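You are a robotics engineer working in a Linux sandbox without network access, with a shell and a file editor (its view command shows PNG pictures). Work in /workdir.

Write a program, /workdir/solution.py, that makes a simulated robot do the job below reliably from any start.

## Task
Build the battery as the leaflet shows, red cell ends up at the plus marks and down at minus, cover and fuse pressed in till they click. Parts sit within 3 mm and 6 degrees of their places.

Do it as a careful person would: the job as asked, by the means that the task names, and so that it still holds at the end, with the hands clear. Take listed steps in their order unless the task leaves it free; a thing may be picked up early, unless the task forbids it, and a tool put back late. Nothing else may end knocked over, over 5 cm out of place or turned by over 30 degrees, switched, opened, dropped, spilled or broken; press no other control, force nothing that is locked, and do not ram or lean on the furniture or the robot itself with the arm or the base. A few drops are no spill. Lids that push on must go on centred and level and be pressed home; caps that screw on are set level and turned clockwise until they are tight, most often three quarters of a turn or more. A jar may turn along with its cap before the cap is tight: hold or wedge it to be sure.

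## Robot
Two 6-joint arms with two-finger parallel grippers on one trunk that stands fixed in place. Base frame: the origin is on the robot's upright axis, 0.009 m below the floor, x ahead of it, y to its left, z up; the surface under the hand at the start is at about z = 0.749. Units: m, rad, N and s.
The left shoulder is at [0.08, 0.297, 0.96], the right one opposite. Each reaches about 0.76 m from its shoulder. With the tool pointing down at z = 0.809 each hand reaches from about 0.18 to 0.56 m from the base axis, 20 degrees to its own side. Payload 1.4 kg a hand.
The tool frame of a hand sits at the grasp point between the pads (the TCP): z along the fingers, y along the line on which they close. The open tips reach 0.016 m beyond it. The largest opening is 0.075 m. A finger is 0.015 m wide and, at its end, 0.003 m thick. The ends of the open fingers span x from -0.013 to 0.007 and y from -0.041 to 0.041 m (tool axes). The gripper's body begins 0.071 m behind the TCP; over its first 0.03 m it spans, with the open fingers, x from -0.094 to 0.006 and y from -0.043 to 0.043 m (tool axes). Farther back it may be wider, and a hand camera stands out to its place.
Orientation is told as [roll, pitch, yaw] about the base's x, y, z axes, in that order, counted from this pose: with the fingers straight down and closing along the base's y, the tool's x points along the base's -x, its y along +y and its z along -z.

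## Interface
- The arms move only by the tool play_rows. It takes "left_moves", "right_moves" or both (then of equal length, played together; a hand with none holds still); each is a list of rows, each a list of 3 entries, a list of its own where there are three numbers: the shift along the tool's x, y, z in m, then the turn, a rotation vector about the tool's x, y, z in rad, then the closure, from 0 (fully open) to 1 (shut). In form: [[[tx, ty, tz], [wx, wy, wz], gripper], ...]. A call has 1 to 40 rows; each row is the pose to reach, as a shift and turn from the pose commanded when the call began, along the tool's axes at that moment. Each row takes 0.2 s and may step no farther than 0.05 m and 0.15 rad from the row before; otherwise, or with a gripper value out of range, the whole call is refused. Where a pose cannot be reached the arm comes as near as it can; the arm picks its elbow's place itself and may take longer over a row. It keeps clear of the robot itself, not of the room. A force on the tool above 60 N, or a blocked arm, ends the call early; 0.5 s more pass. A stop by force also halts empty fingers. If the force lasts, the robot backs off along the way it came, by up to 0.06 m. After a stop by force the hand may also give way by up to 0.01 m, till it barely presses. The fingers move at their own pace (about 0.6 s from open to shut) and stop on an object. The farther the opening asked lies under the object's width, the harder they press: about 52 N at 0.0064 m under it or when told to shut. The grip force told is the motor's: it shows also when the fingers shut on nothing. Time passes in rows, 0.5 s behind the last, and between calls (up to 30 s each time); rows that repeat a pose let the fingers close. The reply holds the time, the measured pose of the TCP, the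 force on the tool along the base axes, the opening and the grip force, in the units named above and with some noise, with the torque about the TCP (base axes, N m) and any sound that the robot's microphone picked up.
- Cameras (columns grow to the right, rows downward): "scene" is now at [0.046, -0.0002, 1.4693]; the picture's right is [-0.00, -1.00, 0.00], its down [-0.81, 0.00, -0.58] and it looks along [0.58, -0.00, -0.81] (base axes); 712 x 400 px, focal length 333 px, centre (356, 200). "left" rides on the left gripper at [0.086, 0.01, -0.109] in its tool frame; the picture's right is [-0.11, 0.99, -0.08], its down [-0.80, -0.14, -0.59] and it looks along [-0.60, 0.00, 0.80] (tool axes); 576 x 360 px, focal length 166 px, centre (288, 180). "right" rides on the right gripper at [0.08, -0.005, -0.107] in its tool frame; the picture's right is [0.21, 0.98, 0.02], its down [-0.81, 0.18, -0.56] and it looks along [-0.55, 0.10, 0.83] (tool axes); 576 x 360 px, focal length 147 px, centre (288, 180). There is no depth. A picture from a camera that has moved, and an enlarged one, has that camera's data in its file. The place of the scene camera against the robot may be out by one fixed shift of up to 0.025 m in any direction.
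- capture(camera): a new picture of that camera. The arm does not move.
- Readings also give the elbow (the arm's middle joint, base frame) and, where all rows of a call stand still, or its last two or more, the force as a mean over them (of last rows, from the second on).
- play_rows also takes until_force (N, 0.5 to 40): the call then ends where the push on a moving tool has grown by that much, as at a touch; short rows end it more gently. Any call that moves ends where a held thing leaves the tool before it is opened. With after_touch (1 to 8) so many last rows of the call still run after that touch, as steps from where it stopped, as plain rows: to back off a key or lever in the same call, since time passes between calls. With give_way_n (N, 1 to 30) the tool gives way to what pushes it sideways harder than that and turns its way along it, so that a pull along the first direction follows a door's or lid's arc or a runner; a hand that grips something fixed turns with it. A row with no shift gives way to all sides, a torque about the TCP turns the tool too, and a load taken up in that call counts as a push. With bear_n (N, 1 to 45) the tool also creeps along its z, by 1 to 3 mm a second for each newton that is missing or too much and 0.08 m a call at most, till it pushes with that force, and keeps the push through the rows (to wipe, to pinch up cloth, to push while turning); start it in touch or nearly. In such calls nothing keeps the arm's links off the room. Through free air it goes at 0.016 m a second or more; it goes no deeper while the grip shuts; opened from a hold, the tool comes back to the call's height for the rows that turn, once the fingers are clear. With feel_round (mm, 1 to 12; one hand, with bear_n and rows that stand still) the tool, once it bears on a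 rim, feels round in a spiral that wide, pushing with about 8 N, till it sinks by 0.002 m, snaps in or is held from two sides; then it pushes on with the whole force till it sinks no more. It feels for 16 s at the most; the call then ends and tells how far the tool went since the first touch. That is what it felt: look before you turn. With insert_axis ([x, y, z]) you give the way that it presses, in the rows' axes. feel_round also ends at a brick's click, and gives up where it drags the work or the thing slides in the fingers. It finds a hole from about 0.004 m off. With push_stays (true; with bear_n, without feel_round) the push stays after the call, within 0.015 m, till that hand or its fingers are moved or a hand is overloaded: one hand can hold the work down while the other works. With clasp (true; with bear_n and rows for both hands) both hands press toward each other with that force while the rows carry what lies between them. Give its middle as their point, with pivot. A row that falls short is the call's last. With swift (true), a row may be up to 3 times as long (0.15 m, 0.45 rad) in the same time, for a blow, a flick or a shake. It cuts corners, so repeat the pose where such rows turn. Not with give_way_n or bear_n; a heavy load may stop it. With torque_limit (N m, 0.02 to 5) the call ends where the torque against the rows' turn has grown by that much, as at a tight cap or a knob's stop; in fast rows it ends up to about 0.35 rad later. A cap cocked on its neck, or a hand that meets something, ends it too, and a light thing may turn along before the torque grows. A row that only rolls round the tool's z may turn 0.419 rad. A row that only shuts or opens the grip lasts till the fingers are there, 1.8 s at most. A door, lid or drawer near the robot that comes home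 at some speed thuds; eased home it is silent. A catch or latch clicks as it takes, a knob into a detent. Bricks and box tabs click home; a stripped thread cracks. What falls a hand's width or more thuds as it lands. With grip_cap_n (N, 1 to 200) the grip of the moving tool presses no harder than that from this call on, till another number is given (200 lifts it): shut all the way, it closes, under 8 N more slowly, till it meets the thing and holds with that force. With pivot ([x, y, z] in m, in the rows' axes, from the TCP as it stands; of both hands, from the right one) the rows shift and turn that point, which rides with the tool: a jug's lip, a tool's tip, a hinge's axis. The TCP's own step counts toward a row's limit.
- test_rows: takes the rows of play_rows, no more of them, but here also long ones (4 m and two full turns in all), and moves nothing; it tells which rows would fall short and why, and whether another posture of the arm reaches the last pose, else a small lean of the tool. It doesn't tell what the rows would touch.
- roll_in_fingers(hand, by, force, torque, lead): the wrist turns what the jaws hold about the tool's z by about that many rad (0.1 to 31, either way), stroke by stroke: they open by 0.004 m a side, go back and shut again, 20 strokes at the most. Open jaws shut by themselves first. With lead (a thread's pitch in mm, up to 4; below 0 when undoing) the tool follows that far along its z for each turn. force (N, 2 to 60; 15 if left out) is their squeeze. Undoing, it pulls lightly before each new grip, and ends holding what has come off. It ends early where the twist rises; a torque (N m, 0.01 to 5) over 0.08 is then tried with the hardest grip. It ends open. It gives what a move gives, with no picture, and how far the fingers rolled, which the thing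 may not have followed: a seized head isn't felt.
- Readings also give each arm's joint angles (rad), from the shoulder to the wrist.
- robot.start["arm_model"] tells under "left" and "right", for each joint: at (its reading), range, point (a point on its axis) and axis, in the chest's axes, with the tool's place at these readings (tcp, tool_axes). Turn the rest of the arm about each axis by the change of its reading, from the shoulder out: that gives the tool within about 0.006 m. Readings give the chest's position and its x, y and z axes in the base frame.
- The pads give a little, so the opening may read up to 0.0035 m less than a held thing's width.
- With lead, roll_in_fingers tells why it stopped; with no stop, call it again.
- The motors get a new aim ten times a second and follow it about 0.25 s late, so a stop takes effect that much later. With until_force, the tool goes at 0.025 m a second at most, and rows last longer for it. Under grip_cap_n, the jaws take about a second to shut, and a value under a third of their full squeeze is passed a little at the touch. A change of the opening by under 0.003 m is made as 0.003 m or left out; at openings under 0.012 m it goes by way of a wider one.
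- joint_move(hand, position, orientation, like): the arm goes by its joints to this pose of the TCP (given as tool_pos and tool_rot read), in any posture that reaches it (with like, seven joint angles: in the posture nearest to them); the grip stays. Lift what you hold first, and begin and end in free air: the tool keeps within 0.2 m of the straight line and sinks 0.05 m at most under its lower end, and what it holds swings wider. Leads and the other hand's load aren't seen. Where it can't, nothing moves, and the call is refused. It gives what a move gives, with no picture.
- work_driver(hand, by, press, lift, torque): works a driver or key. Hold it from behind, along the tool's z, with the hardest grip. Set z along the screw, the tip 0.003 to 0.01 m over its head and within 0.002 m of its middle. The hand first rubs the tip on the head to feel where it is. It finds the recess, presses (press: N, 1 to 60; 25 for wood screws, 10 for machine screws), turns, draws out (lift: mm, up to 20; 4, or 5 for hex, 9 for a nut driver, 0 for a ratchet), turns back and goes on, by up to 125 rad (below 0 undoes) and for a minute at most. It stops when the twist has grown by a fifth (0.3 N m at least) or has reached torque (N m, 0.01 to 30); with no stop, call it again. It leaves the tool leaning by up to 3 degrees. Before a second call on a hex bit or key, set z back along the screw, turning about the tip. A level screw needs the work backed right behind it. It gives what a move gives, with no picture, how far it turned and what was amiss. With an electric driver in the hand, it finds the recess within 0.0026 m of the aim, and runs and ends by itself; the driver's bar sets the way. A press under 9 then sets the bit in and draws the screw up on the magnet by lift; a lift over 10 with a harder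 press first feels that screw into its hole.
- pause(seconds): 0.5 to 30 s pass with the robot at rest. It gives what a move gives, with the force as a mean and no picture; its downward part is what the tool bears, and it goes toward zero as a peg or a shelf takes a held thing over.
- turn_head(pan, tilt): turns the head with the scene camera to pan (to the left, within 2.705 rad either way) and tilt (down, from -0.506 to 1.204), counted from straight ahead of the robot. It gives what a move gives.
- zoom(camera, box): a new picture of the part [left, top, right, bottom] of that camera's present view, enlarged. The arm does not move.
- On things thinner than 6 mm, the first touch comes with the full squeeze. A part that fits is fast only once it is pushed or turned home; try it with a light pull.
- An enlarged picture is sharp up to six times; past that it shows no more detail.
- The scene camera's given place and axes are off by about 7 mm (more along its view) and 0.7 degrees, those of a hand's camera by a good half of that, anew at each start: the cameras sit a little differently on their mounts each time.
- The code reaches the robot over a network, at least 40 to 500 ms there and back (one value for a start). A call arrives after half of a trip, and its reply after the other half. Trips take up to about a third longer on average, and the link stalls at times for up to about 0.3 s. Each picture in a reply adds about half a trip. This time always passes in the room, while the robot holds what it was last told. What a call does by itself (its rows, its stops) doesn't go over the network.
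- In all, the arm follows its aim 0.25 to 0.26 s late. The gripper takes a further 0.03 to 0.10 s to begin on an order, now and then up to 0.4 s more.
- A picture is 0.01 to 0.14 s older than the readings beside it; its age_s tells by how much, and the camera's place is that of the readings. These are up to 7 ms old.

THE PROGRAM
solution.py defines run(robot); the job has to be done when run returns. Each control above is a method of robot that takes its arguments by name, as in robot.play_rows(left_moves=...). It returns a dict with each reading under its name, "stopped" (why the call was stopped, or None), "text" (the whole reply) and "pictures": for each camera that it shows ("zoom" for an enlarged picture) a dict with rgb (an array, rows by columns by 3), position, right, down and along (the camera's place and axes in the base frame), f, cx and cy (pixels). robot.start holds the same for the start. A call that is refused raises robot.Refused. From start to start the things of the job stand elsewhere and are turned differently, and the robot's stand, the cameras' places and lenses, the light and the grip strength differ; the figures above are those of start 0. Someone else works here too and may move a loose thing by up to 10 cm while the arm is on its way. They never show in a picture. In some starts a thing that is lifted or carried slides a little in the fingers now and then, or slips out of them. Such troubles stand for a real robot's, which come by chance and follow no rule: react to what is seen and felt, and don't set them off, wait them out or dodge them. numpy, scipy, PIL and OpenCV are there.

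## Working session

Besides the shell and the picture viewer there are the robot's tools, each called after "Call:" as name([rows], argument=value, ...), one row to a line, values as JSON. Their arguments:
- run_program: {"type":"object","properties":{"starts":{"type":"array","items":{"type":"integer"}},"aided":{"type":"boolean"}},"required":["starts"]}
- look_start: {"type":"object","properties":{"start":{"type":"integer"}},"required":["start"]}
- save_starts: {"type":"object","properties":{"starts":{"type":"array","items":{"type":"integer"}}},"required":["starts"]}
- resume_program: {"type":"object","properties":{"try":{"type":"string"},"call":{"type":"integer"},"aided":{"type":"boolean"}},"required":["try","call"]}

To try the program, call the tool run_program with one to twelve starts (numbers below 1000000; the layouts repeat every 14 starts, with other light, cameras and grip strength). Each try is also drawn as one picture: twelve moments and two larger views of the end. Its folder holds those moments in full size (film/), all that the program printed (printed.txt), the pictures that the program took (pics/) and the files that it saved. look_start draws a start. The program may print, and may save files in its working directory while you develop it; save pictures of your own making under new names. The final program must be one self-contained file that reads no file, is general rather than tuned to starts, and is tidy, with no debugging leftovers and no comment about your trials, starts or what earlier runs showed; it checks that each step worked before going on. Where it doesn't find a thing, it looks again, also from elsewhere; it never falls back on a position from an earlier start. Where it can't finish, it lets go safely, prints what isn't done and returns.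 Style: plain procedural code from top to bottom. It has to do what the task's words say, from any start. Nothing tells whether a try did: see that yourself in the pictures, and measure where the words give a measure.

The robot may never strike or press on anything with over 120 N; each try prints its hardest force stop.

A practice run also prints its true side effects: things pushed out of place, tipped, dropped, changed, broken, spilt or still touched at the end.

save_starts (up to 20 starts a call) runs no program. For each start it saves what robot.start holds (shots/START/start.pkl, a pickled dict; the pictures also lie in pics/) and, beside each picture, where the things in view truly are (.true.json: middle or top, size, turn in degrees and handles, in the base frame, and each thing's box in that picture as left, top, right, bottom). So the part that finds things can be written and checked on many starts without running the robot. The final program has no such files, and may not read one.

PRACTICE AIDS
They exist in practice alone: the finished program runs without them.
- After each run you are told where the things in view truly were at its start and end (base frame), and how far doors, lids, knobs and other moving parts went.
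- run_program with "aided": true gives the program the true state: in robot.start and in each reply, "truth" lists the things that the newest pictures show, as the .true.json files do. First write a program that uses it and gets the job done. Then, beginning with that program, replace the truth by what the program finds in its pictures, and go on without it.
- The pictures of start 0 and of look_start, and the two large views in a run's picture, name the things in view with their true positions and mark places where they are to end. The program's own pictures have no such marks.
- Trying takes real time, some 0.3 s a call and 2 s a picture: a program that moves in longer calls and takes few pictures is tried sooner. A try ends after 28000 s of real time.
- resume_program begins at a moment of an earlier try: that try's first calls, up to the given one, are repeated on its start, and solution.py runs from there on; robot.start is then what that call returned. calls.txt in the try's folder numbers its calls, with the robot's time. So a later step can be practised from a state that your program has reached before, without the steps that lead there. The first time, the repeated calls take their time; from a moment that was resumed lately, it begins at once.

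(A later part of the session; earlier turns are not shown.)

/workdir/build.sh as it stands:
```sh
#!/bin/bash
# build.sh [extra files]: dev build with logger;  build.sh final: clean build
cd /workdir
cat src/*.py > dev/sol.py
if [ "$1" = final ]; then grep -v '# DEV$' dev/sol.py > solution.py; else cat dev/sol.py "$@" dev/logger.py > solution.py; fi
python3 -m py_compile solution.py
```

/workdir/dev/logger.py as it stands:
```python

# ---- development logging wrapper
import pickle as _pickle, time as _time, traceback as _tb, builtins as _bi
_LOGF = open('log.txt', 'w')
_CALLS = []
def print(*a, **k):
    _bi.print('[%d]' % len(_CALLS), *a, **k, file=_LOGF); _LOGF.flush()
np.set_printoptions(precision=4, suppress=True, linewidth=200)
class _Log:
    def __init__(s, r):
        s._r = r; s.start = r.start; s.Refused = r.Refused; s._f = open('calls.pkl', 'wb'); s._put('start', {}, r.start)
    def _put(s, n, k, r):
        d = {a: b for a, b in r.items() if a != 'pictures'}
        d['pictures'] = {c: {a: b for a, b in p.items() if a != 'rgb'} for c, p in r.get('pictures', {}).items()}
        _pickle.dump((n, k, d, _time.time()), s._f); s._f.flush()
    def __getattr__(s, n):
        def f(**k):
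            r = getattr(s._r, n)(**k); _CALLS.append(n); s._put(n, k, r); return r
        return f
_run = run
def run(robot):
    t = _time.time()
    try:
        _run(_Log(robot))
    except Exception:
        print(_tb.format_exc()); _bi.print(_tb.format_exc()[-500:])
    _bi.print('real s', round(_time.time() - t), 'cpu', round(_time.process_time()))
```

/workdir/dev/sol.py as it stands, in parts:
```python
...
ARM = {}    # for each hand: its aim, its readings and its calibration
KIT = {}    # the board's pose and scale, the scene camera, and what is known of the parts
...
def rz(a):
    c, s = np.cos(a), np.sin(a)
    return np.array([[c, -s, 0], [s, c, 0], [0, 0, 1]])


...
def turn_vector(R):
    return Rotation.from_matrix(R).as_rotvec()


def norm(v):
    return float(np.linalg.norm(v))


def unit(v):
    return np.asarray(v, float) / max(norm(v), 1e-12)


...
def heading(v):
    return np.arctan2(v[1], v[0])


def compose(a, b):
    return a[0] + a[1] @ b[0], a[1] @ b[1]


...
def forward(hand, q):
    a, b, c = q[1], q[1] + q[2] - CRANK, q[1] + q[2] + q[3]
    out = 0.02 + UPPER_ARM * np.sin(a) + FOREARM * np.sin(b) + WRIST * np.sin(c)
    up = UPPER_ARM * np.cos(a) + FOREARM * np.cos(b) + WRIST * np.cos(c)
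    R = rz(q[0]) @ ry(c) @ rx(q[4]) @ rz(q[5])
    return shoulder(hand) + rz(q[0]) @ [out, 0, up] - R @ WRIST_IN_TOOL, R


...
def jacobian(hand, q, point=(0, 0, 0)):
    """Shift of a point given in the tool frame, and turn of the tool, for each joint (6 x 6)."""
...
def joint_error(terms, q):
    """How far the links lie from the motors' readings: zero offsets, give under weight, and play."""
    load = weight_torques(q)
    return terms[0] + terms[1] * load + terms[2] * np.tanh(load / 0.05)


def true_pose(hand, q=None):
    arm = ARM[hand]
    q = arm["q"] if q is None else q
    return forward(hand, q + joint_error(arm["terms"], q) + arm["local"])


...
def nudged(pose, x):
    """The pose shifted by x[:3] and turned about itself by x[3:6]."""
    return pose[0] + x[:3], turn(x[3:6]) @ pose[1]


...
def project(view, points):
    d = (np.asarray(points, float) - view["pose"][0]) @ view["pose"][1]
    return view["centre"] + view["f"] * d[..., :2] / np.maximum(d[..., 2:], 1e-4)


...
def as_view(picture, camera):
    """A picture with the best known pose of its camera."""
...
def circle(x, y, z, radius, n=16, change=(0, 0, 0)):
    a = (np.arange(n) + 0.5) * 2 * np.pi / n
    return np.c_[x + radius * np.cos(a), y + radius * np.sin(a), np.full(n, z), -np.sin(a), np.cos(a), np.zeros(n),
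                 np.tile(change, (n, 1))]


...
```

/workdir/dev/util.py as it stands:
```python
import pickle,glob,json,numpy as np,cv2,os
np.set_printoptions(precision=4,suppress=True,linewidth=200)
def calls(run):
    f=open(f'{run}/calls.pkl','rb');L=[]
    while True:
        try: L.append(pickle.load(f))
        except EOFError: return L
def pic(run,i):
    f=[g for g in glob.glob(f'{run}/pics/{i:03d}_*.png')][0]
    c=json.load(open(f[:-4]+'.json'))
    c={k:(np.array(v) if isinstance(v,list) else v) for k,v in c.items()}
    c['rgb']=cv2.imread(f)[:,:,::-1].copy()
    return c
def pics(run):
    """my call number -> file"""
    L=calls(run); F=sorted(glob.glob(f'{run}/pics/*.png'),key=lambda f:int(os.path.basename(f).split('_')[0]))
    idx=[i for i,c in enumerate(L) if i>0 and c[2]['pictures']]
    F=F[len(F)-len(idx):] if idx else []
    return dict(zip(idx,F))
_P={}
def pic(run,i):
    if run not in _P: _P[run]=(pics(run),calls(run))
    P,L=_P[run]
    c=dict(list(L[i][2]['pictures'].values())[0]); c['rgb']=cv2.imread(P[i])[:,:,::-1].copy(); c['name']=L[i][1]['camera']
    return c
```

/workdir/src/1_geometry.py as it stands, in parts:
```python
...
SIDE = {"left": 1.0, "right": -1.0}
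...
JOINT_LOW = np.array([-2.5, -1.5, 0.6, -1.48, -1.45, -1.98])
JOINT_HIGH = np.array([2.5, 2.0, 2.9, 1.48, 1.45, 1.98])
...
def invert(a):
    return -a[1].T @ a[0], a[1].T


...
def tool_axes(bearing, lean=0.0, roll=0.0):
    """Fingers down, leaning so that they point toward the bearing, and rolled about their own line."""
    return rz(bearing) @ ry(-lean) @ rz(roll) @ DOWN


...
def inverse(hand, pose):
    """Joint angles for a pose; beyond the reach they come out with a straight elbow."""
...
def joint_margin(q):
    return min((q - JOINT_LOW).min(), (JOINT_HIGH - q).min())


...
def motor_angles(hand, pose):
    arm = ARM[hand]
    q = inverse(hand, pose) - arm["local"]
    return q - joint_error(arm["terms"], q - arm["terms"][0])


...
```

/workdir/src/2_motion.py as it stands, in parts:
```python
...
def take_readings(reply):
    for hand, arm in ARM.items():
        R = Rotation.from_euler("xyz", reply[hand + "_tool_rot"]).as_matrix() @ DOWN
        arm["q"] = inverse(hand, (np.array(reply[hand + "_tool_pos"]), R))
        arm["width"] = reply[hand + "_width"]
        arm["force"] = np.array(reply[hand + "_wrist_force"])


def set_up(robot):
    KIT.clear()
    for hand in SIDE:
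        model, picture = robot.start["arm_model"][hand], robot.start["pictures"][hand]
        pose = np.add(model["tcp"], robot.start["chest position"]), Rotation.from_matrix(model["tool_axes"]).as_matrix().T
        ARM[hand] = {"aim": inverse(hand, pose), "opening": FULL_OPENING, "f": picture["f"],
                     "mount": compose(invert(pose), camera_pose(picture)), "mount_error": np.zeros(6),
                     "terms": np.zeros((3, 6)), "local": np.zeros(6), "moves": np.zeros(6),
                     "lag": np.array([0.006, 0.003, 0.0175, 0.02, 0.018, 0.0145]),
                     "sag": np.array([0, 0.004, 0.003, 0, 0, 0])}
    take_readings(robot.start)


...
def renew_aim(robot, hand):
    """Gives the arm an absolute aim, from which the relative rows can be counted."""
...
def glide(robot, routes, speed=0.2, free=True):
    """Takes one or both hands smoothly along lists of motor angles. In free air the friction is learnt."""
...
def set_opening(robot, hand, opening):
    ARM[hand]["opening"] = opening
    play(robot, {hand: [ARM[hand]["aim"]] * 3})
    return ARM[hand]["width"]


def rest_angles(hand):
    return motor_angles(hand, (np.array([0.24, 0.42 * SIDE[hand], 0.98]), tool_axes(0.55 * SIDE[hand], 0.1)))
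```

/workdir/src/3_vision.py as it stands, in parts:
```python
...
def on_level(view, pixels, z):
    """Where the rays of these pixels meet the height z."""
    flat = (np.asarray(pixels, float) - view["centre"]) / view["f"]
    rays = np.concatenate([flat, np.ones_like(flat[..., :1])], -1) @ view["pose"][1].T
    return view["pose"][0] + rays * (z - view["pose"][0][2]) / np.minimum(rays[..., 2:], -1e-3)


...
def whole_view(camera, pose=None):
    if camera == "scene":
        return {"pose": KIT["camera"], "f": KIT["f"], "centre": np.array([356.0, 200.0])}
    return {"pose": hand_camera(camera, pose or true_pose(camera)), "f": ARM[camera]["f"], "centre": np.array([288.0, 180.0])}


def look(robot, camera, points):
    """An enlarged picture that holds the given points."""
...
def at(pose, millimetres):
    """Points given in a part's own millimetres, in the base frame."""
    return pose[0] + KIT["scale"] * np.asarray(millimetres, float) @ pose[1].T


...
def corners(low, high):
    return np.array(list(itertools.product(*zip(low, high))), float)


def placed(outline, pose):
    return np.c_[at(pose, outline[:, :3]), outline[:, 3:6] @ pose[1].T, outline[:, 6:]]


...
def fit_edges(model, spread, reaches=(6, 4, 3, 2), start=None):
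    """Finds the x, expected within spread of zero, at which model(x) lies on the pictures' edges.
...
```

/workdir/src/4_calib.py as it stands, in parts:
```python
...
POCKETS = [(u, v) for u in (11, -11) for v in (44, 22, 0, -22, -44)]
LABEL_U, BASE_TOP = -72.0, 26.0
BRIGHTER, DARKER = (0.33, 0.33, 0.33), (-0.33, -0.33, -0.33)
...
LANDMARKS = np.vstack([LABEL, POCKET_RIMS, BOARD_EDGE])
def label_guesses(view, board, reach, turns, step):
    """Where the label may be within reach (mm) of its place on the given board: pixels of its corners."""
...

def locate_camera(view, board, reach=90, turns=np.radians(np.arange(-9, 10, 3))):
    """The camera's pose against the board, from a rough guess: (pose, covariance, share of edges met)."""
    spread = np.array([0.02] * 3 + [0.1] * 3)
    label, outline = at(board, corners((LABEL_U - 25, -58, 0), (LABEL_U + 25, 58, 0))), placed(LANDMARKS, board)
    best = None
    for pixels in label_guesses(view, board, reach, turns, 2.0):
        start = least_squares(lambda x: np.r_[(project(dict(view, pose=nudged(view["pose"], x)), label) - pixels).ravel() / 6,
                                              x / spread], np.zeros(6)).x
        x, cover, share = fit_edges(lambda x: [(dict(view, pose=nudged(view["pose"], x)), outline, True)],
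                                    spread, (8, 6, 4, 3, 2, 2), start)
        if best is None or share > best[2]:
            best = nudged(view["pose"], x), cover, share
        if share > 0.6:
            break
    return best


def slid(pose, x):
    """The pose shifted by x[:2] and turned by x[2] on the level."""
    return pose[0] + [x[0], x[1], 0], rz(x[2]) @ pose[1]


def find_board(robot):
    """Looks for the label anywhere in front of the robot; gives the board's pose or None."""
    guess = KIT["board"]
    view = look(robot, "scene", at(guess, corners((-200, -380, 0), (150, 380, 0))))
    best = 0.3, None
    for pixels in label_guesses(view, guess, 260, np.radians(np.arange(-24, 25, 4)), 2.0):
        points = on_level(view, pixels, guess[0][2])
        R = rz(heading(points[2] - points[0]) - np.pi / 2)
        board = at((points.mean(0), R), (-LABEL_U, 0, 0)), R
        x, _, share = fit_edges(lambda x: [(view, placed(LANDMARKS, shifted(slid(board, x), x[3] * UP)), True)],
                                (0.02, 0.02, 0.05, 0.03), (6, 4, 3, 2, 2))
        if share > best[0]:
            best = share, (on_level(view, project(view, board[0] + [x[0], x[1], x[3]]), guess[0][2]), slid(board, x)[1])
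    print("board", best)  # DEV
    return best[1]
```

View /workdir/a.png

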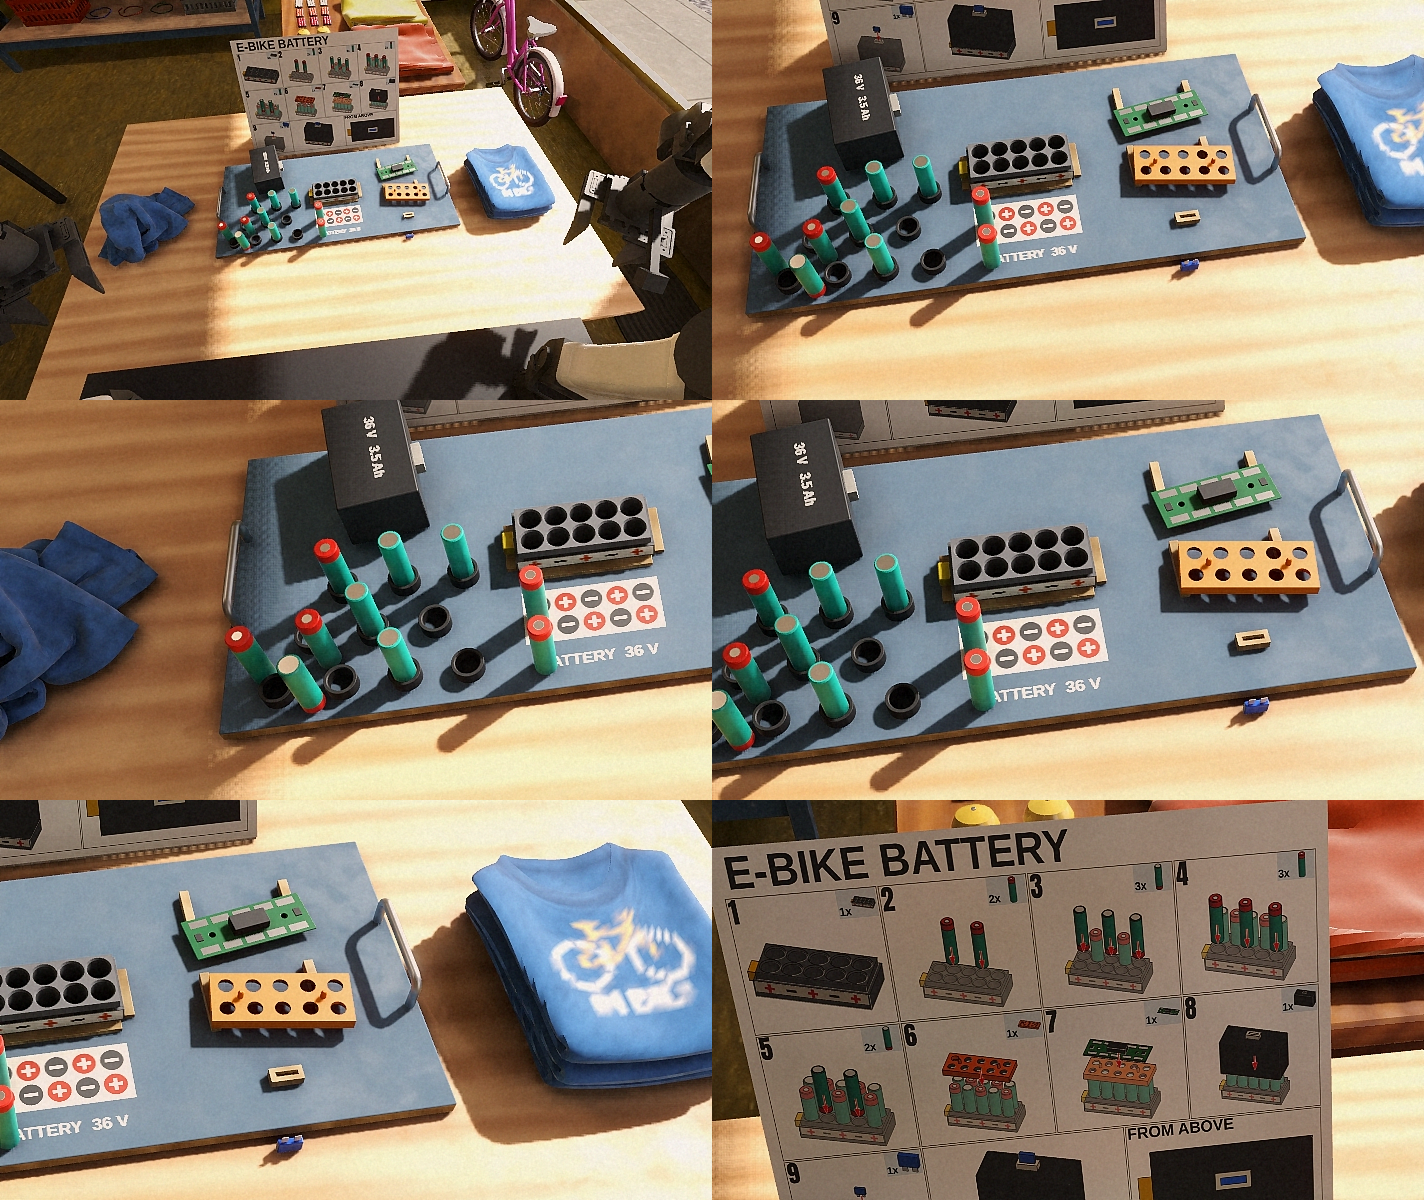

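View /workdir/b.png

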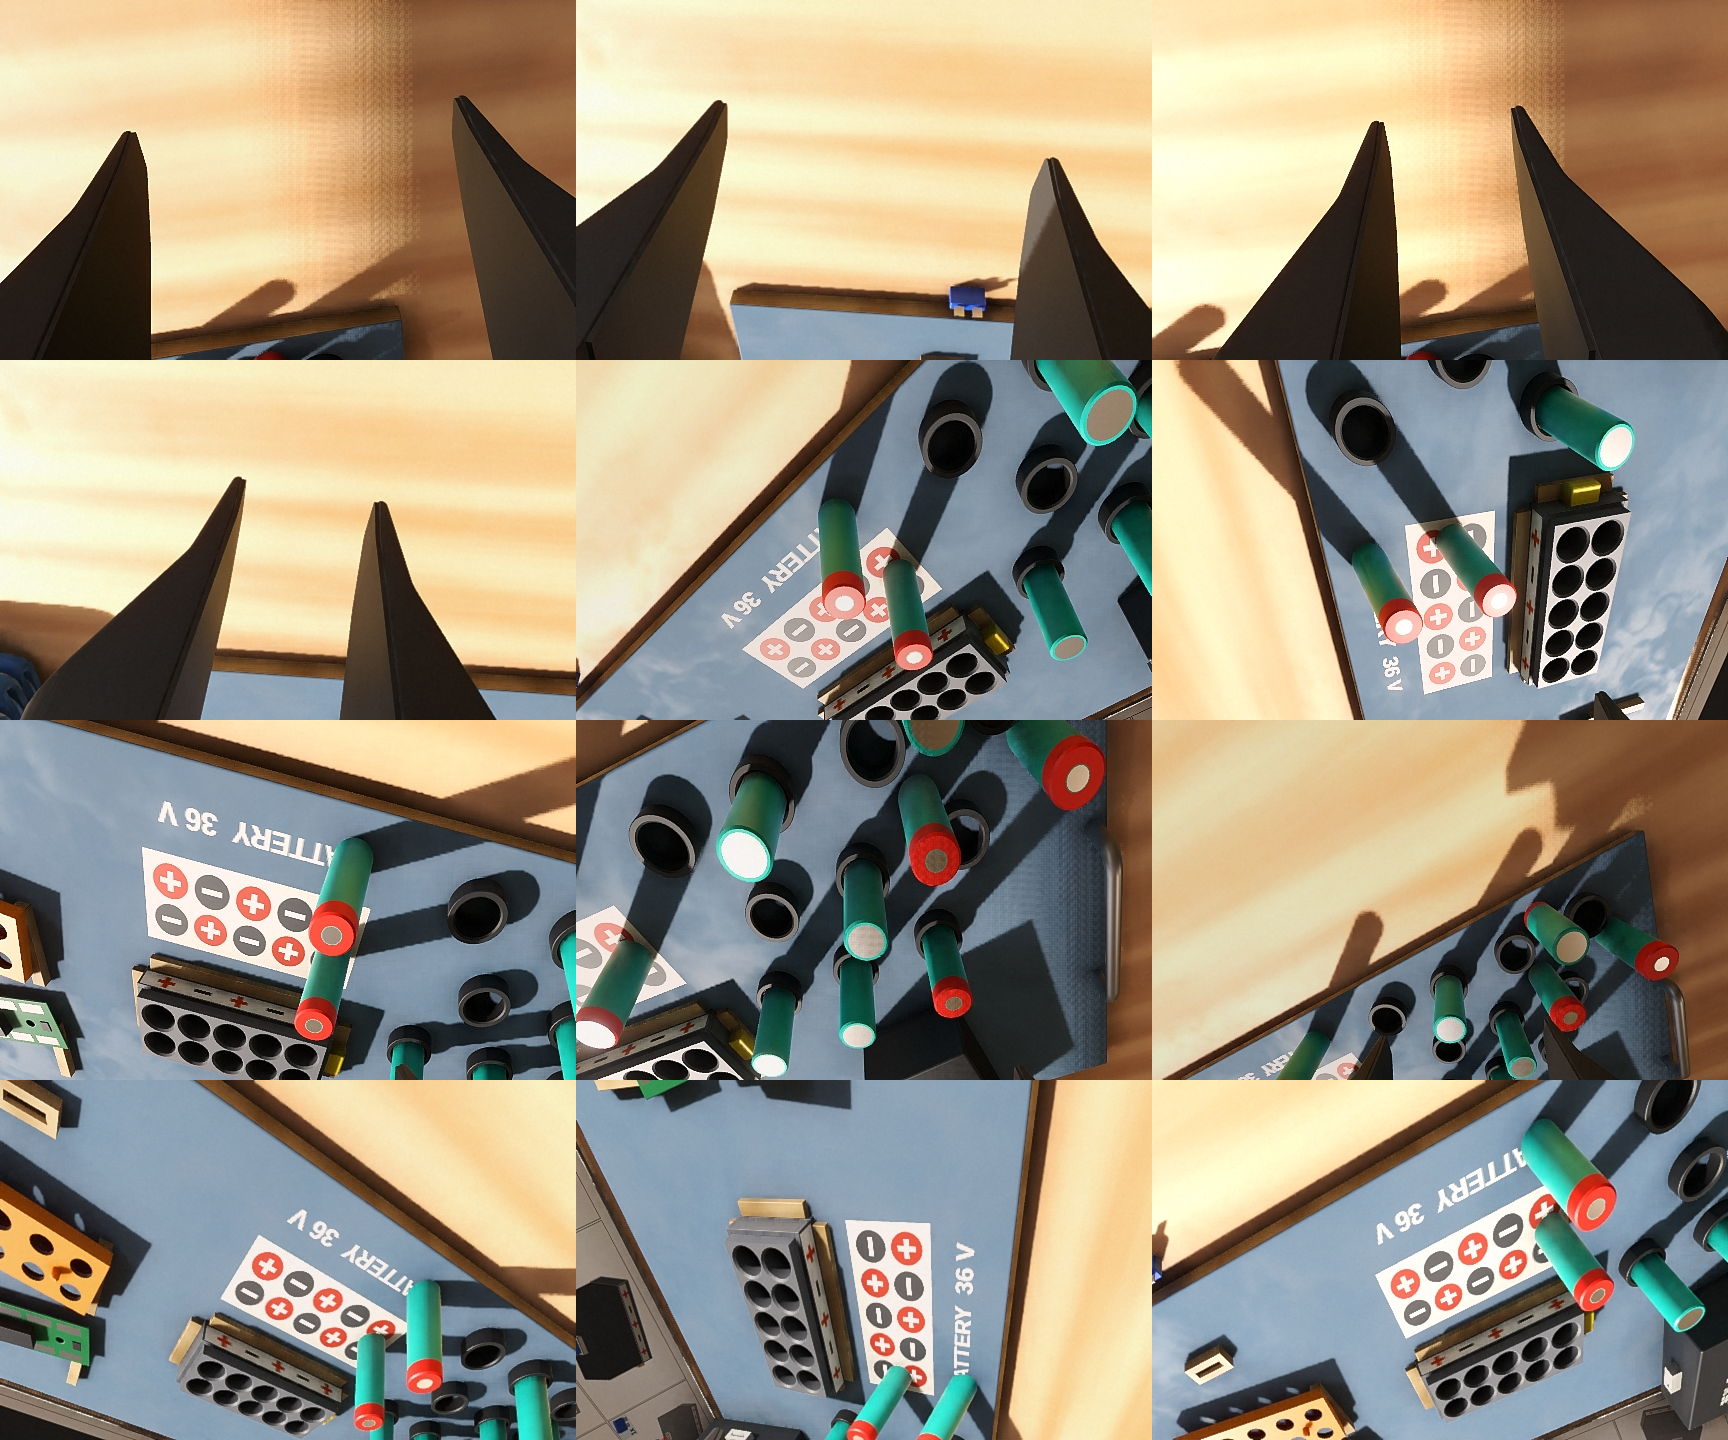

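```bash
cd /workdir
python3 - <<'EOF'
import sys; sys.path.insert(0,'dev')
from util import *
L=calls('runs/009_start4')
for i,c in enumerate(L):
    print(i,c[0],c[1].get('camera',''),'truth' in c[2], c[2].get('left_width'),c[2].get('right_width'),end=' | ')
print()
for t in L[6][2].get('truth',[])[:20]: print(t)
EOF
```

```text
0 start  False 0.075 0.075 | 1 joint_move  False 0.075 0.075 | 2 joint_move  False 0.075 0.075 | 3 play_rows  False 0.075 0.075 | 4 turn_head  False 0.075 0.075 | 5 capture scene False None None | 6 zoom scene False None None | 7 zoom scene False None None | 8 zoom scene False None None | 9 zoom scene False None None | 10 zoom scene False None None | 11 play_rows  False 0.075 0.075 | 12 play_rows  False 0.075 0.075 | 13 zoom left False None None | 14 zoom right False None None | 15 play_rows  False 0.03 0.03 | 16 zoom left False None None | 17 zoom right False None None | 18 play_rows  False 0.075 0.03 | 19 zoom left False None None | 20 play_rows  False 0.075 0.03 | 21 zoom left False None None | 22 play_rows  False 0.075 0.03 | 23 zoom left False None None | 24 play_rows  False 0.075 0.03 | 25 zoom left False None None | 26 play_rows  False 0.075 0.03 | 27 zoom left False None None | 28 play_rows  False 0.075 0.03 | 29 play_rows  False 0.075 0.0743 | 30 zoom right False None None | 31 play_rows  False 0.075 0.0743 | 32 zoom right False None None | 33 play_rows  False 0.075 0.0743 | 34 zoom right False None None | 35 play_rows  False 0.075 0.0743 | 36 zoom right False None None | 37 play_rows  False 0.075 0.0743 | 38 zoom right False None None | 39 play_rows  False 0.075 0.0743 | 
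```

```bash
cd /workdir && cat >> src/4_calib.py <<'EOF'
FINGER_END = np.array([0.0, 0.001, 0.016])
TERM_SPREAD = np.array([[0.015, 0.015, 0.015, 0.035, 0.035, 0.035],
                        [0, 0.001, 0.002, 0.01, 0.01, 0],
                        [0, 0, 0, 0.005, 0.005, 0]])
MOUNT_SPREAD = np.array([0.003] * 3 + [0.007] * 3)
JOINT_SCATTER = np.array([0.001, 0.001, 0.001, 0.002, 0.003, 0.003])


def sight_fingertips(view, hand):
    """Notes the directions in which the hand's camera sees the ends of its own fingers."""
    arm, pose = ARM[hand], true_pose(hand)
    shade = 2 * view["image"][..., 0] - view["image"][..., 2]
    pixels = np.stack(np.indices(shade.shape)[::-1], -1) + 0.5
    for side in (-1, 1):
        end = (FINGER_END + [0, arm["width"] / 2, 0]) * [1, side, 1]
        tip, behind = project(view, [pose[0] + pose[1] @ end, pose[0] + pose[1] @ (end - [0.002, -0.002 * side, 0.02])])
        near = np.linalg.norm(pixels - tip, axis=-1) < 0.09 * view["f"]
        dark = pixels[near & (shade < np.percentile(shade[near], (5, 50)).mean())]
        depth = (dark - tip) @ unit(tip - behind)
        if len(dark) > 30 and depth.max() < 0.075 * view["f"]:
            arm["tips"].append((end, (dark[depth > depth.max() - 0.006 * view["f"]].mean(0) - view["centre"]) / view["f"]))


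def sight_label(view, hand):
    """Notes where the hand's camera is against the board at these joint angles."""
    pose, cover, share = locate_camera(view, KIT["board"])
    print("sight", hand, round(share, 2))  # DEV
    if share > 0.4:
        ARM[hand]["sightings"].append((view["q"], pose, cover))


def calibrate():
    """Fits the board's place and size, the joints' errors and the cameras' mounts to all that was sighted."""
    origin = KIT["board"][0]
    arm_spread = np.r_[TERM_SPREAD.ravel(), MOUNT_SPREAD]
    spread = np.r_[0.03, 0.03, 0.03, 0.03, 0.05, arm_spread, arm_spread]

    def corrected(pose, x):
        return origin + x[:3] + (1 + x[4]) * rz(x[3]) @ (pose[0] - origin), rz(x[3]) @ pose[1]

    weights = {hand: [] for hand in ARM}
    for hand, arm in ARM.items():
        for q, _, cover in arm["sightings"]:
            J = jacobian(hand, q, arm["mount"][0]) * JOINT_SCATTER
            weights[hand].append(np.linalg.inv(np.linalg.cholesky(4 * cover + J @ J.T)))

    def misses(y):
        x, out = y * spread, [y]
        for (hand, arm), own in zip(ARM.items(), x[5:].reshape(2, -1)):
            mount = nudged(arm["mount"], own[18:])
            for (q, pose, _), W in zip(arm["sightings"], weights[hand]):
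                a, b = compose(forward(hand, q + joint_error(own[:18].reshape(3, 6), q)), mount), corrected(pose, x)
                out.append(W @ np.r_[a[0] - b[0], turn_vector(a[1] @ b[1].T)])
            out += [(project({"pose": mount, "f": 1, "centre": 0}, end) - seen) / 0.002 for end, seen in arm["tips"]]
        return np.concatenate(out)

    x = least_squares(misses, least_squares(misses, np.zeros(len(spread))).x, loss="cauchy", f_scale=4).x * spread
    KIT["cal"] = misses(x / spread)[len(x):]  # DEV
    KIT.update(board=corrected(KIT["board"], x), camera=corrected(KIT["camera"], x), scale=KIT["scale"] * (1 + x[4]))
    for arm, own in zip(ARM.values(), x[5:].reshape(2, -1)):
        arm.update(terms=own[:18].reshape(3, 6), mount_error=own[18:], local=np.zeros(6),
                   sightings=[(q, corrected(pose, x), cover) for q, pose, cover in arm["sightings"]])
    print("calibrated", KIT["board"][0], np.degrees(heading(KIT["board"][1][:, 0])).round(2), round(KIT["scale"] * 1000, 4), KIT["cal"].std().round(2))  # DEV


EOF
sed -i 's/"terms": np.zeros((3, 6)), "local": np.zeros(6), "moves": np.zeros(6),/"terms": np.zeros((3, 6)), "local": np.zeros(6), "moves": np.zeros(6), "tips": [], "sightings": [],/' src/2_motion.py
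./build.sh dev/survey.py
cat > dev/replay.py <<'EOF'
import sys; sys.path.insert(0,'/workdir/dev')
from util import *
import sol
from sol import *
class Fake:
    def __init__(s,run): s.start=calls(run)[0][2]
def show(view,outlines,name='a.png',sc=2,hits=None):
    im=cv2.resize(view['image'][:,:,::-1].clip(0,255).astype(np.uint8),None,fx=sc,fy=sc,interpolation=cv2.INTER_CUBIC)
    for k,p in enumerate(project(view,outlines[:,:3])):
        if np.abs(p).max()<5000: cv2.circle(im,tuple(((p*sc-.5)*16).astype(int)),16,(0,255,255) if hits is None or hits[k] else (255,0,255),-1,cv2.LINE_AA,4)
    if name: cv2.imwrite(name,im)
    return im
EOF
cat > dev/t_cal.py <<'EOF'
from replay import *
import time
for run in sys.argv[1:]:
    L=calls(run); set_up(Fake(run))
    KIT.update(scale=0.001,board=(np.array([0.55,-0.05,0.755]),np.eye(3)),f=L[0][2]['pictures']['scene']['f'])
    as_view(pic(run,5),'scene')
    sol.look=lambda r,c,p: as_view(pic(run,6),'scene')
    KIT['board']=find_board(None)
    KIT['camera'],_,sh=locate_camera(as_view(pic(run,6),'scene'),KIT['board']); print(sh)
    for i,c in enumerate(L):
        if 'left_width' in c[2]: take_readings(c[2])
        if i in (13,14,16,17): sight_fingertips(as_view(pic(run,i),c[1]['camera']),c[1]['camera'])
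        if i in (19,21,23,30,32,34): sight_label(as_view(pic(run,i),c[1]['camera']),c[1]['camera'])
    t=time.time();calibrate();print(time.time()-t)
    print(KIT['cal'].round(1))
    for h,a in ARM.items(): print((a['terms']*1000).round(1),(a['mount_error']*1000).round(1))
EOF
python3 dev/t_cal.py runs/009_start4 runs/009_start13; python3 summ.py 4 13 | grep -i -E "==|base|board"
```

```text
board (np.float64(0.7241379310344828), (array([ 0.5479, -0.0242,  0.755 ]), array([[ 0.9986, -0.052 ,  0.    ],
       [ 0.052 ,  0.9986,  0.    ],
       [ 0.    ,  0.    ,  1.    ]])))
0.7126436781609196
sight left 0.65
sight left 0.67
sight left 0.77
sight right 0.75
sight right 0.87
sight right 0.84
== 4 [0.3107, 0.2408, 0.9697] [0.2659, -0.0454, 0.9701] [0.028, 0.962]
   battery base [0.564, 0.0, 0.763] [0.133, 0.055, 0.027] -87.0 0 [0.75, 0.777]
   contact board [0.623, -0.186, 0.764] [0.111, 0.043, 0.011] 102.0 0 [0.758, 0.769]
== 13 [0.2821, 0.1861, 1.0286] [0.265, -0.071, 0.977] [0.119, 1.005]
   battery base [0.551, -0.042, 0.772] [0.13, 0.053, 0.026] -92.0 0 [0.758, 0.785]
   battery kit board [0.551, -0.047, 0.77] [0.603, 0.281, 0.048] -92.0 0 [0.746, 0.794]
   contact board [0.615, -0.225, 0.772] [0.109, 0.042, 0.011] 88.0 0 [0.766, 0.777]/workdir/dev/sol.py:594: RuntimeWarning: invalid value encountered in divide
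  KIT["cal"] = misses(x / spread)[len(x):]  # DEV
numpy/linalg/_linalg.py:2431: RuntimeWarning: invalid value encountered in det
  r = _umath_linalg.det(a, signature=signature)
Traceback (most recent call last):
  File "/workdir/dev/t_cal.py", line 14, in <module>
    t=time.time();calibrate();print(time.time()-t)
                  ~~~~~~~~~^^
  File "/workdir/dev/sol.py", line 594, in calibrate
    KIT["cal"] = misses(x / spread)[len(x):]  # DEV
                 ~~~~~~^^^^^^^^^^^^
  File "/workdir/dev/sol.py", line 589, in misses
    out.append(W @ np.r_[a[0] - b[0], turn_vector(a[1] @ b[1].T)])
                                      ~~~~~~~~~~~^^^^^^^^^^^^^^^
  File "/workdir/dev/sol.py", line 57, in turn_vector
    return Rotation.from_matrix(R).as_rotvec()
           ~~~~~~~~~~~~~~~~~~~~^^^
  File "scipy/spatial/transform/_rotation.pyx", line 1159, in scipy.spatial.transform._rotation.Rotation.from_matrix
numpy.linalg.LinAlgError: SVD did not converge
```

```bash
cd /workdir && python3 - <<'EOF'
s=open('src/4_calib.py').read()
s=s.replace('misses(x / spread)[len(x):]  # DEV','misses(x / (spread + 1e-12))[len(x):]  # DEV')
open('src/4_calib.py','w').write(s)
EOF
./build.sh dev/survey.py; python3 dev/t_cal.py runs/009_start4 runs/009_start13 | grep -v -E "^sight|board|^   +\["
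```

```text
0.7126436781609196
calibrated [ 0.5349 -0.0014  0.7825] 8.03 0.9029 2.73
0.650376558303833
[-1.3 -2.5 -1.6 -2.7  1.  -3.1  1.3 -1.9 -0.4 -0.2 -2.1  1.4 -1.1  2.2  0.4  3.6  0.6  5.5  0.3  0.2  0.2 -0.2  0.9  0.1 -0.4  0.1 -0.3 -7.5  8.6 -9.7 -2.2 -5.3  2.2  1.9  0.1 -0.1  0.2 -0.6 -2.6
 -0.1  0.2  4.4  1.2  1.2 -1.2 -1.1  0.5  0.2  0.3 -0.2 -0.6  0.2]
[[  23.5    2.     8.7   98.   -58.6 -100.4]
 [  -0.    -0.1    0.9    3.1   -0.5    0. ]
 [  -0.    -0.    -0.     1.3   -2.6    0. ]] [-8.6 -2.1  0.1  5.8  4.   2.5]
[[ -1.6  -5.8   5.6 -12.7 -51.1   2.5]
 [  0.   -0.2   0.6  -0.7   1.6  -0. ]
 [ -0.    0.   -0.   -0.3   9.1  -0. ]] [-4.3 -1.9  2.   0.1 -4.8  0.9]
0.896551724137931
calibrated [ 0.5403 -0.0437  0.7718] -1.77 0.9574 0.75
0.5484583377838135
[-0.3  0.7 -0.3 -0.  -0.2 -0.8 -0.4  0.2  1.1 -0.7 -0.6 -1.3  2.3 -0.3 -1.1 -0.3  1.3  0.7  0.2 -0.4 -0.4  0.4  0.9 -0.2 -1.2  0.5  0.2 -0.   0.6  0.1 -0.   0.8 -0.2 -0.7  0.5  0.1  0.1  1.   2.
  0.8 -1.3  0.4  0.7 -0.6  0.2  0.1  0.1 -0.2  1.   0.5 -0.7  0.1]
[[10.9 10.2  1.1 29.5 13.7 -8.6]
 [ 0.  -0.6  0.1  1.6 -0.3 -0. ]
 [ 0.   0.  -0.   0.6 -1.7 -0. ]] [-7.2 -2.2  4.1  8.5 -1.6  2.3]
[[  26.4   -5.8    6.5  -12.2   -1.9 -111.7]
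 [  -0.    -0.7    0.6   -0.7   -0.5   -0. ]
 [  -0.    -0.    -0.    -0.2   -2.2    0. ]] [-5.6 -0.4 -4.3 -2.  -7.5 -0.2]
```

```bash
cd /workdir && cat > dev/t_cal2.py <<'EOF'
from replay import *
run='runs/009_start4'
L=calls(run); set_up(Fake(run))
KIT.update(scale=0.001,board=(np.array([0.55,-0.05,0.755]),np.eye(3)),f=L[0][2]['pictures']['scene']['f'])
as_view(pic(run,5),'scene')
sol.look=lambda r,c,p: as_view(pic(run,6),'scene')
KIT['board']=find_board(None)
KIT['camera'],_,sh=locate_camera(as_view(pic(run,6),'scene'),KIT['board'])
ims=[]
for i,c in enumerate(L):
    if 'left_width' in c[2]: take_readings(c[2])
    if i in (13,14,16,17):
        h=c[1]['camera'];v=as_view(pic(run,i),h);sight_fingertips(v,h)
        for end,seen in ARM[h]['tips'][-2:]:
            print(h,end,seen*v['f']+v['centre'],project(dict(v,pose=ARM[h]['mount']),end),v['f'])
    if i in (19,21,23,30): 
        sight_label(as_view(pic(run,i),c[1]['camera']),c[1]['camera'])
        (m,hits)=KIT['last_fit']; ims.append(show(m[0][0],m[0][1],None,1.5,hits))
cv2.imwrite('a.png',np.vstack([np.hstack(ims[:2]),np.hstack(ims[2:])]))
EOF
python3 dev/t_cal2.py
```

```text
board (np.float64(0.7241379310344828), (array([ 0.5479, -0.0242,  0.755 ]), array([[ 0.9986, -0.052 ,  0.    ],
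       [ 0.052 ,  0.9986,  0.    ],
       [ 0.    ,  0.    ,  1.    ]])))
left [ 0.     -0.0385  0.016 ] [131.5811 133.8243] [128.5444 162.791 ] 619.7
left [0.     0.0385 0.016 ] [459.65   98.575] [445.6059 127.7984] 619.7
right [ 0.     -0.0385  0.016 ] [145.5976 103.9634] [137.378  114.9768] 630.8
right [0.     0.0385 0.016 ] [474.593  160.6395] [458.509 171.746] 630.8
left [ 0.    -0.016  0.016] [226.7143 123.5476] [221.5002 152.5319] 619.7
left [0.    0.016 0.016] [364.6026 108.6026] [353.2654 137.9896] 619.7
right [ 0.    -0.016  0.016] [240.6579 119.8947] [231.4316 131.6035] 630.8
right [0.    0.016 0.016] [379.5   143.725] [364.8883 155.1959] 630.8
sight left 0.65
sight left 0.67
sight left 0.77
sight right 0.75
```

View /workdir/a.png

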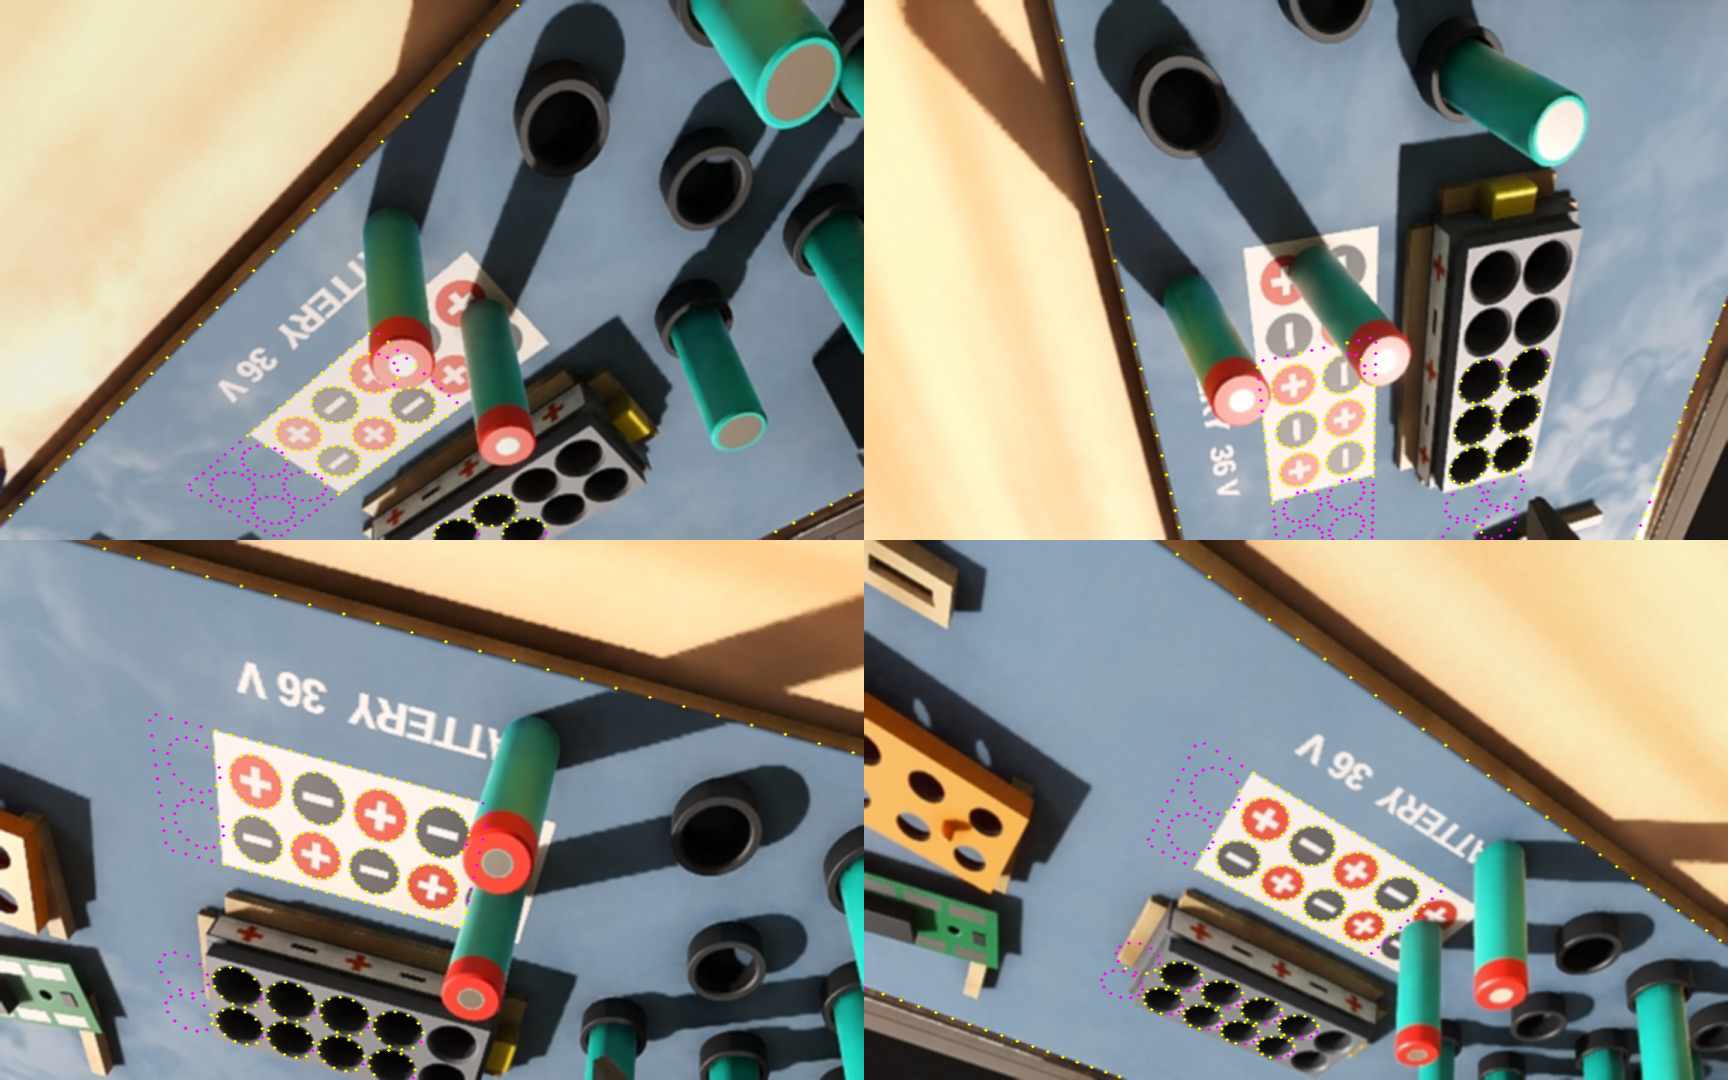

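```bash
cd /workdir && python3 - <<'EOF'
s=open('src/4_calib.py').read()
a=s.index('def locate_camera'); b=s.index('FINGER_END =')
s=s[:a]+'''def locate_camera(view, board, reach=90, turns=np.radians(np.arange(-9, 10, 3))):
    """The camera's pose against the board, from a rough guess: (pose, covariance, share of edges met)."""
    spread = np.array([0.02] * 3 + [0.1] * 3)
    label, outline = at(board, corners((LABEL_U - 25, -58, 0), (LABEL_U + 25, 58, 0))), placed(LANDMARKS, board)

    def fit(start, reaches):
        return fit_edges(lambda x: [(dict(view, pose=nudged(view["pose"], x)), outline, True)], 3 * spread, reaches, start)

    fits = []
    for pixels in label_guesses(view, board, reach, turns, 2.0):
        x = least_squares(lambda x: np.r_[(project(dict(view, pose=nudged(view["pose"], x)), label) - pixels).ravel() / 6,
                                          x / spread], np.zeros(6)).x
        x = fit(x, (8, 6, 4, 3))[0]
        column = np.r_[22 * KIT["scale"] * board[1][:, 1], 0, 0, 0]
        fits += [fit(x + k * column, (4, 3, 2, 2)) for k in range(-2, 3)]
        if max(f[2] for f in fits) > 0.7:
            break
    x, cover, share = max(fits, key=lambda f: f[2])
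    return nudged(view["pose"], x), cover, share


def slid(pose, x):
    """The pose shifted by x[:2] and turned by x[2] on the level."""
    return pose[0] + [x[0], x[1], 0], rz(x[2]) @ pose[1]


def find_board(robot):
    """Looks for the label anywhere in front of the robot, and sets the board and the scene camera by it."""
    ahead = np.array([0.55, -0.05, TABLE_GUESS + 0.012]), np.eye(3)
    view = look(robot, "scene", at(ahead, corners((-200, -380, 0), (150, 380, 0))))
    for pixels in label_guesses(view, ahead, 260, np.radians(np.arange(-24, 25, 4)), 2.0):
        points = on_level(view, pixels, ahead[0][2])
        R = rz(heading(points[2] - points[0]) - np.pi / 2)
        rough = at((points.mean(0), R), (-LABEL_U, 0, 0)), R
        camera, _, share = locate_camera(view, rough, 30)
        print("board", share)  # DEV
        if share > 0.55:
            p, R = compose(view["pose"], compose(invert(camera), rough))
            board = on_level(view, project(view, p), ahead[0][2]), rz(heading(R[:, 0]))
            KIT.update(board=board, camera=compose(board, compose(invert(rough), camera)))
            return True
    return False


'''+s[b:]
s=s.replace('LABEL_U, BASE_TOP = -72.0, 26.0','TABLE_GUESS = 0.745\nLABEL_U, BASE_TOP = -72.0, 26.0')
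s=s.replace('FINGER_END = np.array([0.0, 0.001, 0.016])','FINGER_END = np.array([0.003, 0.001, 0.016])')
open('src/4_calib.py','w').write(s)
s=open('dev/t_cal.py').read()
s=s.replace("KIT['board']=find_board(None)","find_board(None)").replace("    KIT['camera'],_,sh=locate_camera(as_view(pic(run,6),'scene'),KIT['board']); print(sh)\n","")
open('dev/t_cal.py','w').write(s)
EOF
./build.sh dev/survey.py; time python3 dev/t_cal.py runs/009_start4 runs/009_start13 | tr '\n' '~' | sed 's/~sight/ /g' | tr '~' '\n'
```

```text
board 0.896551724137931  left 0.85  left 0.18  left 0.89  right 0.88  right 0.87  right 0.84
calibrated [0.5531 0.0135 0.755 ] 5.47 1.0054 0.56
0.34123730659484863
[-0.9  0.4  0.1  0.3 -0.4 -1.5 -0.   1.1 -0.9 -0.8  0.1  0.9 -0.3  0.1 -0.1 -0.1  0.8 -0.  -0.5  0.1  0.2  0.3  0.8 -0.2  0.4  0.9  0.4  0.5  0.4  0.1 -0.4  0.1  0.8 -0.1 -0.6  0.4  0.4 -0.9 -0.2
 -0.4  0.   0.1  0.8  0.2 -0.9  0.2]
[[ 30.1  12.2  -0.5  90.4 -29.8 -44.4]
 [  0.    0.4  -0.1   3.8  -0.1  -0. ]
 [  0.    0.   -0.    1.3  -0.6  -0. ]] [-5.4 -3.2  0.2 -0.6  1.9 -2.3]
[[ 19.5  -6.8  13.1 -20.8 -20.8  58.4]
 [ -0.   -0.4   1.3  -1.2  -0.2   0. ]
 [ -0.    0.   -0.   -0.4  -0.8  -0. ]] [-0.4 -1.4  1.2  3.  -6.1  4.5]
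board 0.896551724137931  left 0.91  left 0.91  left 0.92  right 0.92  right 0.89  right 0.89
calibrated [ 0.545  -0.0431  0.7653] -1.67 0.9805 0.6
0.4717419147491455
[-0.5  0.5 -0.5  0.1 -0.  -0.8 -0.1 -0.1  0.9 -0.5 -0.8 -1.   1.6 -0.2 -0.5 -0.4  1.2  0.8  0.1 -0.5 -0.2  0.2  0.8 -0.1 -1.1  0.5  0.   0.1  0.5 -0.   0.1  0.9  0.  -0.6  0.2 -0.1 -0.1  0.6  1.4
  0.7 -0.6  0.6  0.5 -0.7 -0.  -0.   0.2 -0.1  0.9  0.4 -0.6  0.1]
[[15.9  8.2  1.8 29.8 14.3 -6.6]
 [ 0.  -0.5  0.1  1.6 -0.1  0. ]
 [ 0.   0.  -0.   0.6 -0.7 -0. ]] [-4.3 -2.2  4.3  7.9 -2.1  3.2]
[[  21.8   -7.4    5.6  -11.    -5.  -117.3]
 [  -0.    -0.5    0.5   -0.6   -0.2   -0. ]
 [  -0.    -0.    -0.    -0.2   -1.1    0. ]] [-2.9 -0.2 -4.1 -1.2 -6.7 -0.3]
real	0m2.919s
user	0m3.837s
sys	0m0.102s
```

```bash
cd /workdir && python3 - <<'EOF'
s=open('src/2_motion.py').read()
s=s.replace('tool_axes(0.55 * SIDE[hand], 0.1)','tool_axes(-0.2 * SIDE[hand], 0.0)').replace('[0.24, 0.42 * SIDE[hand], 0.98]','[0.27, 0.45 * SIDE[hand], 0.98]')
open('src/2_motion.py','w').write(s)
s=open('src/4_calib.py').read()
s=s.replace('np.arange(-9, 10, 3)','np.arange(-12, 13, 3)')
open('src/4_calib.py','w').write(s)
EOF
cat > dev/survey2.py <<'EOF'

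VIEWS=[((0.25,0.22,0.87),-0.2,0,0),((0.34,0.2,0.9),-1.0,0,0),((0.35,0.05,0.92),-0.7,0.3,0.6),((0.46,-0.06,0.93),-0.7,0.6,0.9),((0.42,0.15,1.05),-0.4,0.5,0),
 ((0.46,0.08,0.93),-1.3,0.6,0),((0.40,0.2,0.93),-1.4,-0.4,0.3),((0.5,0.05,0.92),-0.5,0.7,0),((0.36,-0.03,0.9),-0.8,0.2,1.3)]
def run(robot):
    set_up(robot)
    KIT.update(scale=0.001,f=robot.start['pictures']['scene']['f'])
    for h in SIDE: renew_aim(robot,h)
    glide(robot,{h:[rest_angles(h)] for h in SIDE})
    robot.turn_head(pan=-0.1,tilt=0.98)
    as_view(robot.capture(camera='scene')['pictures']['scene'],'scene')
    find_board(robot);B=KIT['board']
    for v in (215,0,-215):
        look(robot,'scene',at(B,corners((-200,v-120,0),(150,v+120,80))))
    look(robot,'scene',at(B,corners((170,-180,0),(270,180,290))))
    for h in SIDE:
        look(robot,h,at(B,corners((-130,-100,0),(60,100,0))))
        look(robot,h,at(B,corners((-160,60*SIDE[h],0),(140,330*SIDE[h],60))))
    for h in SIDE:
        s=SIDE[h]
        for k,(p,b,lean,roll) in enumerate(VIEWS):
            P=(np.array(p)*[1,s,1],tool_axes(b*s,lean,roll*s))
            glide(robot,{h:[np.clip(motor_angles(h,P),JOINT_LOW,JOINT_HIGH)]})
            if k==0:
                for w in (0.02,0.075):
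                    set_opening(robot,h,w)
                    p,R=true_pose(h); look(robot,h,p+corners((0,-0.06,-0.01),(0,0.06,0.02))@R.T)
            look(robot,h,at(B,corners((-130,-100,0),(60,100,0))))
        glide(robot,{h:[rest_angles(h)]})
EOF
./build.sh dev/survey2.py; cat > dev/x.py <<'EOF'
from replay import *
exec(open('dev/survey2.py').read())
set_up(Fake('runs/009_start4'))
for p,b,l,r in VIEWS:
    P=(np.array(p),tool_axes(b,l,r));q=inverse('left',P);print(q,joint_margin(q).round(2),project(whole_view('left',P),[0.5,-0.07,0.76]))
print(rest_angles('left'))
EOF
python3 dev/x.py
```

```text
[-0.3637  0.0159  2.2624  0.8632 -0.     -0.1637] 0.62 [194.4882 268.3825]
[-0.4237  0.276   1.8314  1.0341 -0.      0.5763] 0.45 [286.8899 248.8853]
[-0.6445  0.3083  1.7073  0.8265  0.0164 -0.547 ] 0.65 [249.4531 173.0361]
[-0.664   0.6256  1.3055  0.6108  0.0203 -0.8703] 0.71 [314.8913 102.6769]
[-0.3942  0.1866  1.3738  1.0812  0.0028  0.0051] 0.4 [203.9931 110.4115]
[-0.4042  0.4693  1.4821  0.7862  0.4565  0.8007] 0.69 [276.5746 130.2354]
[-0.4946  0.692   1.2177  1.4872 -0.3114  0.5651] -0.01 [274.345  293.6532]
[-0.5195  0.4742  1.5881  0.3794 -0.0126 -0.0149] 0.99 [193.9887  90.3216]
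[-0.7348  0.5686  1.4202  0.9533  0.0129 -1.2361] 0.53 [244.3766 178.0929]
[ 0.509   0.0667  1.7567  1.3183 -0.      0.709 ]
```

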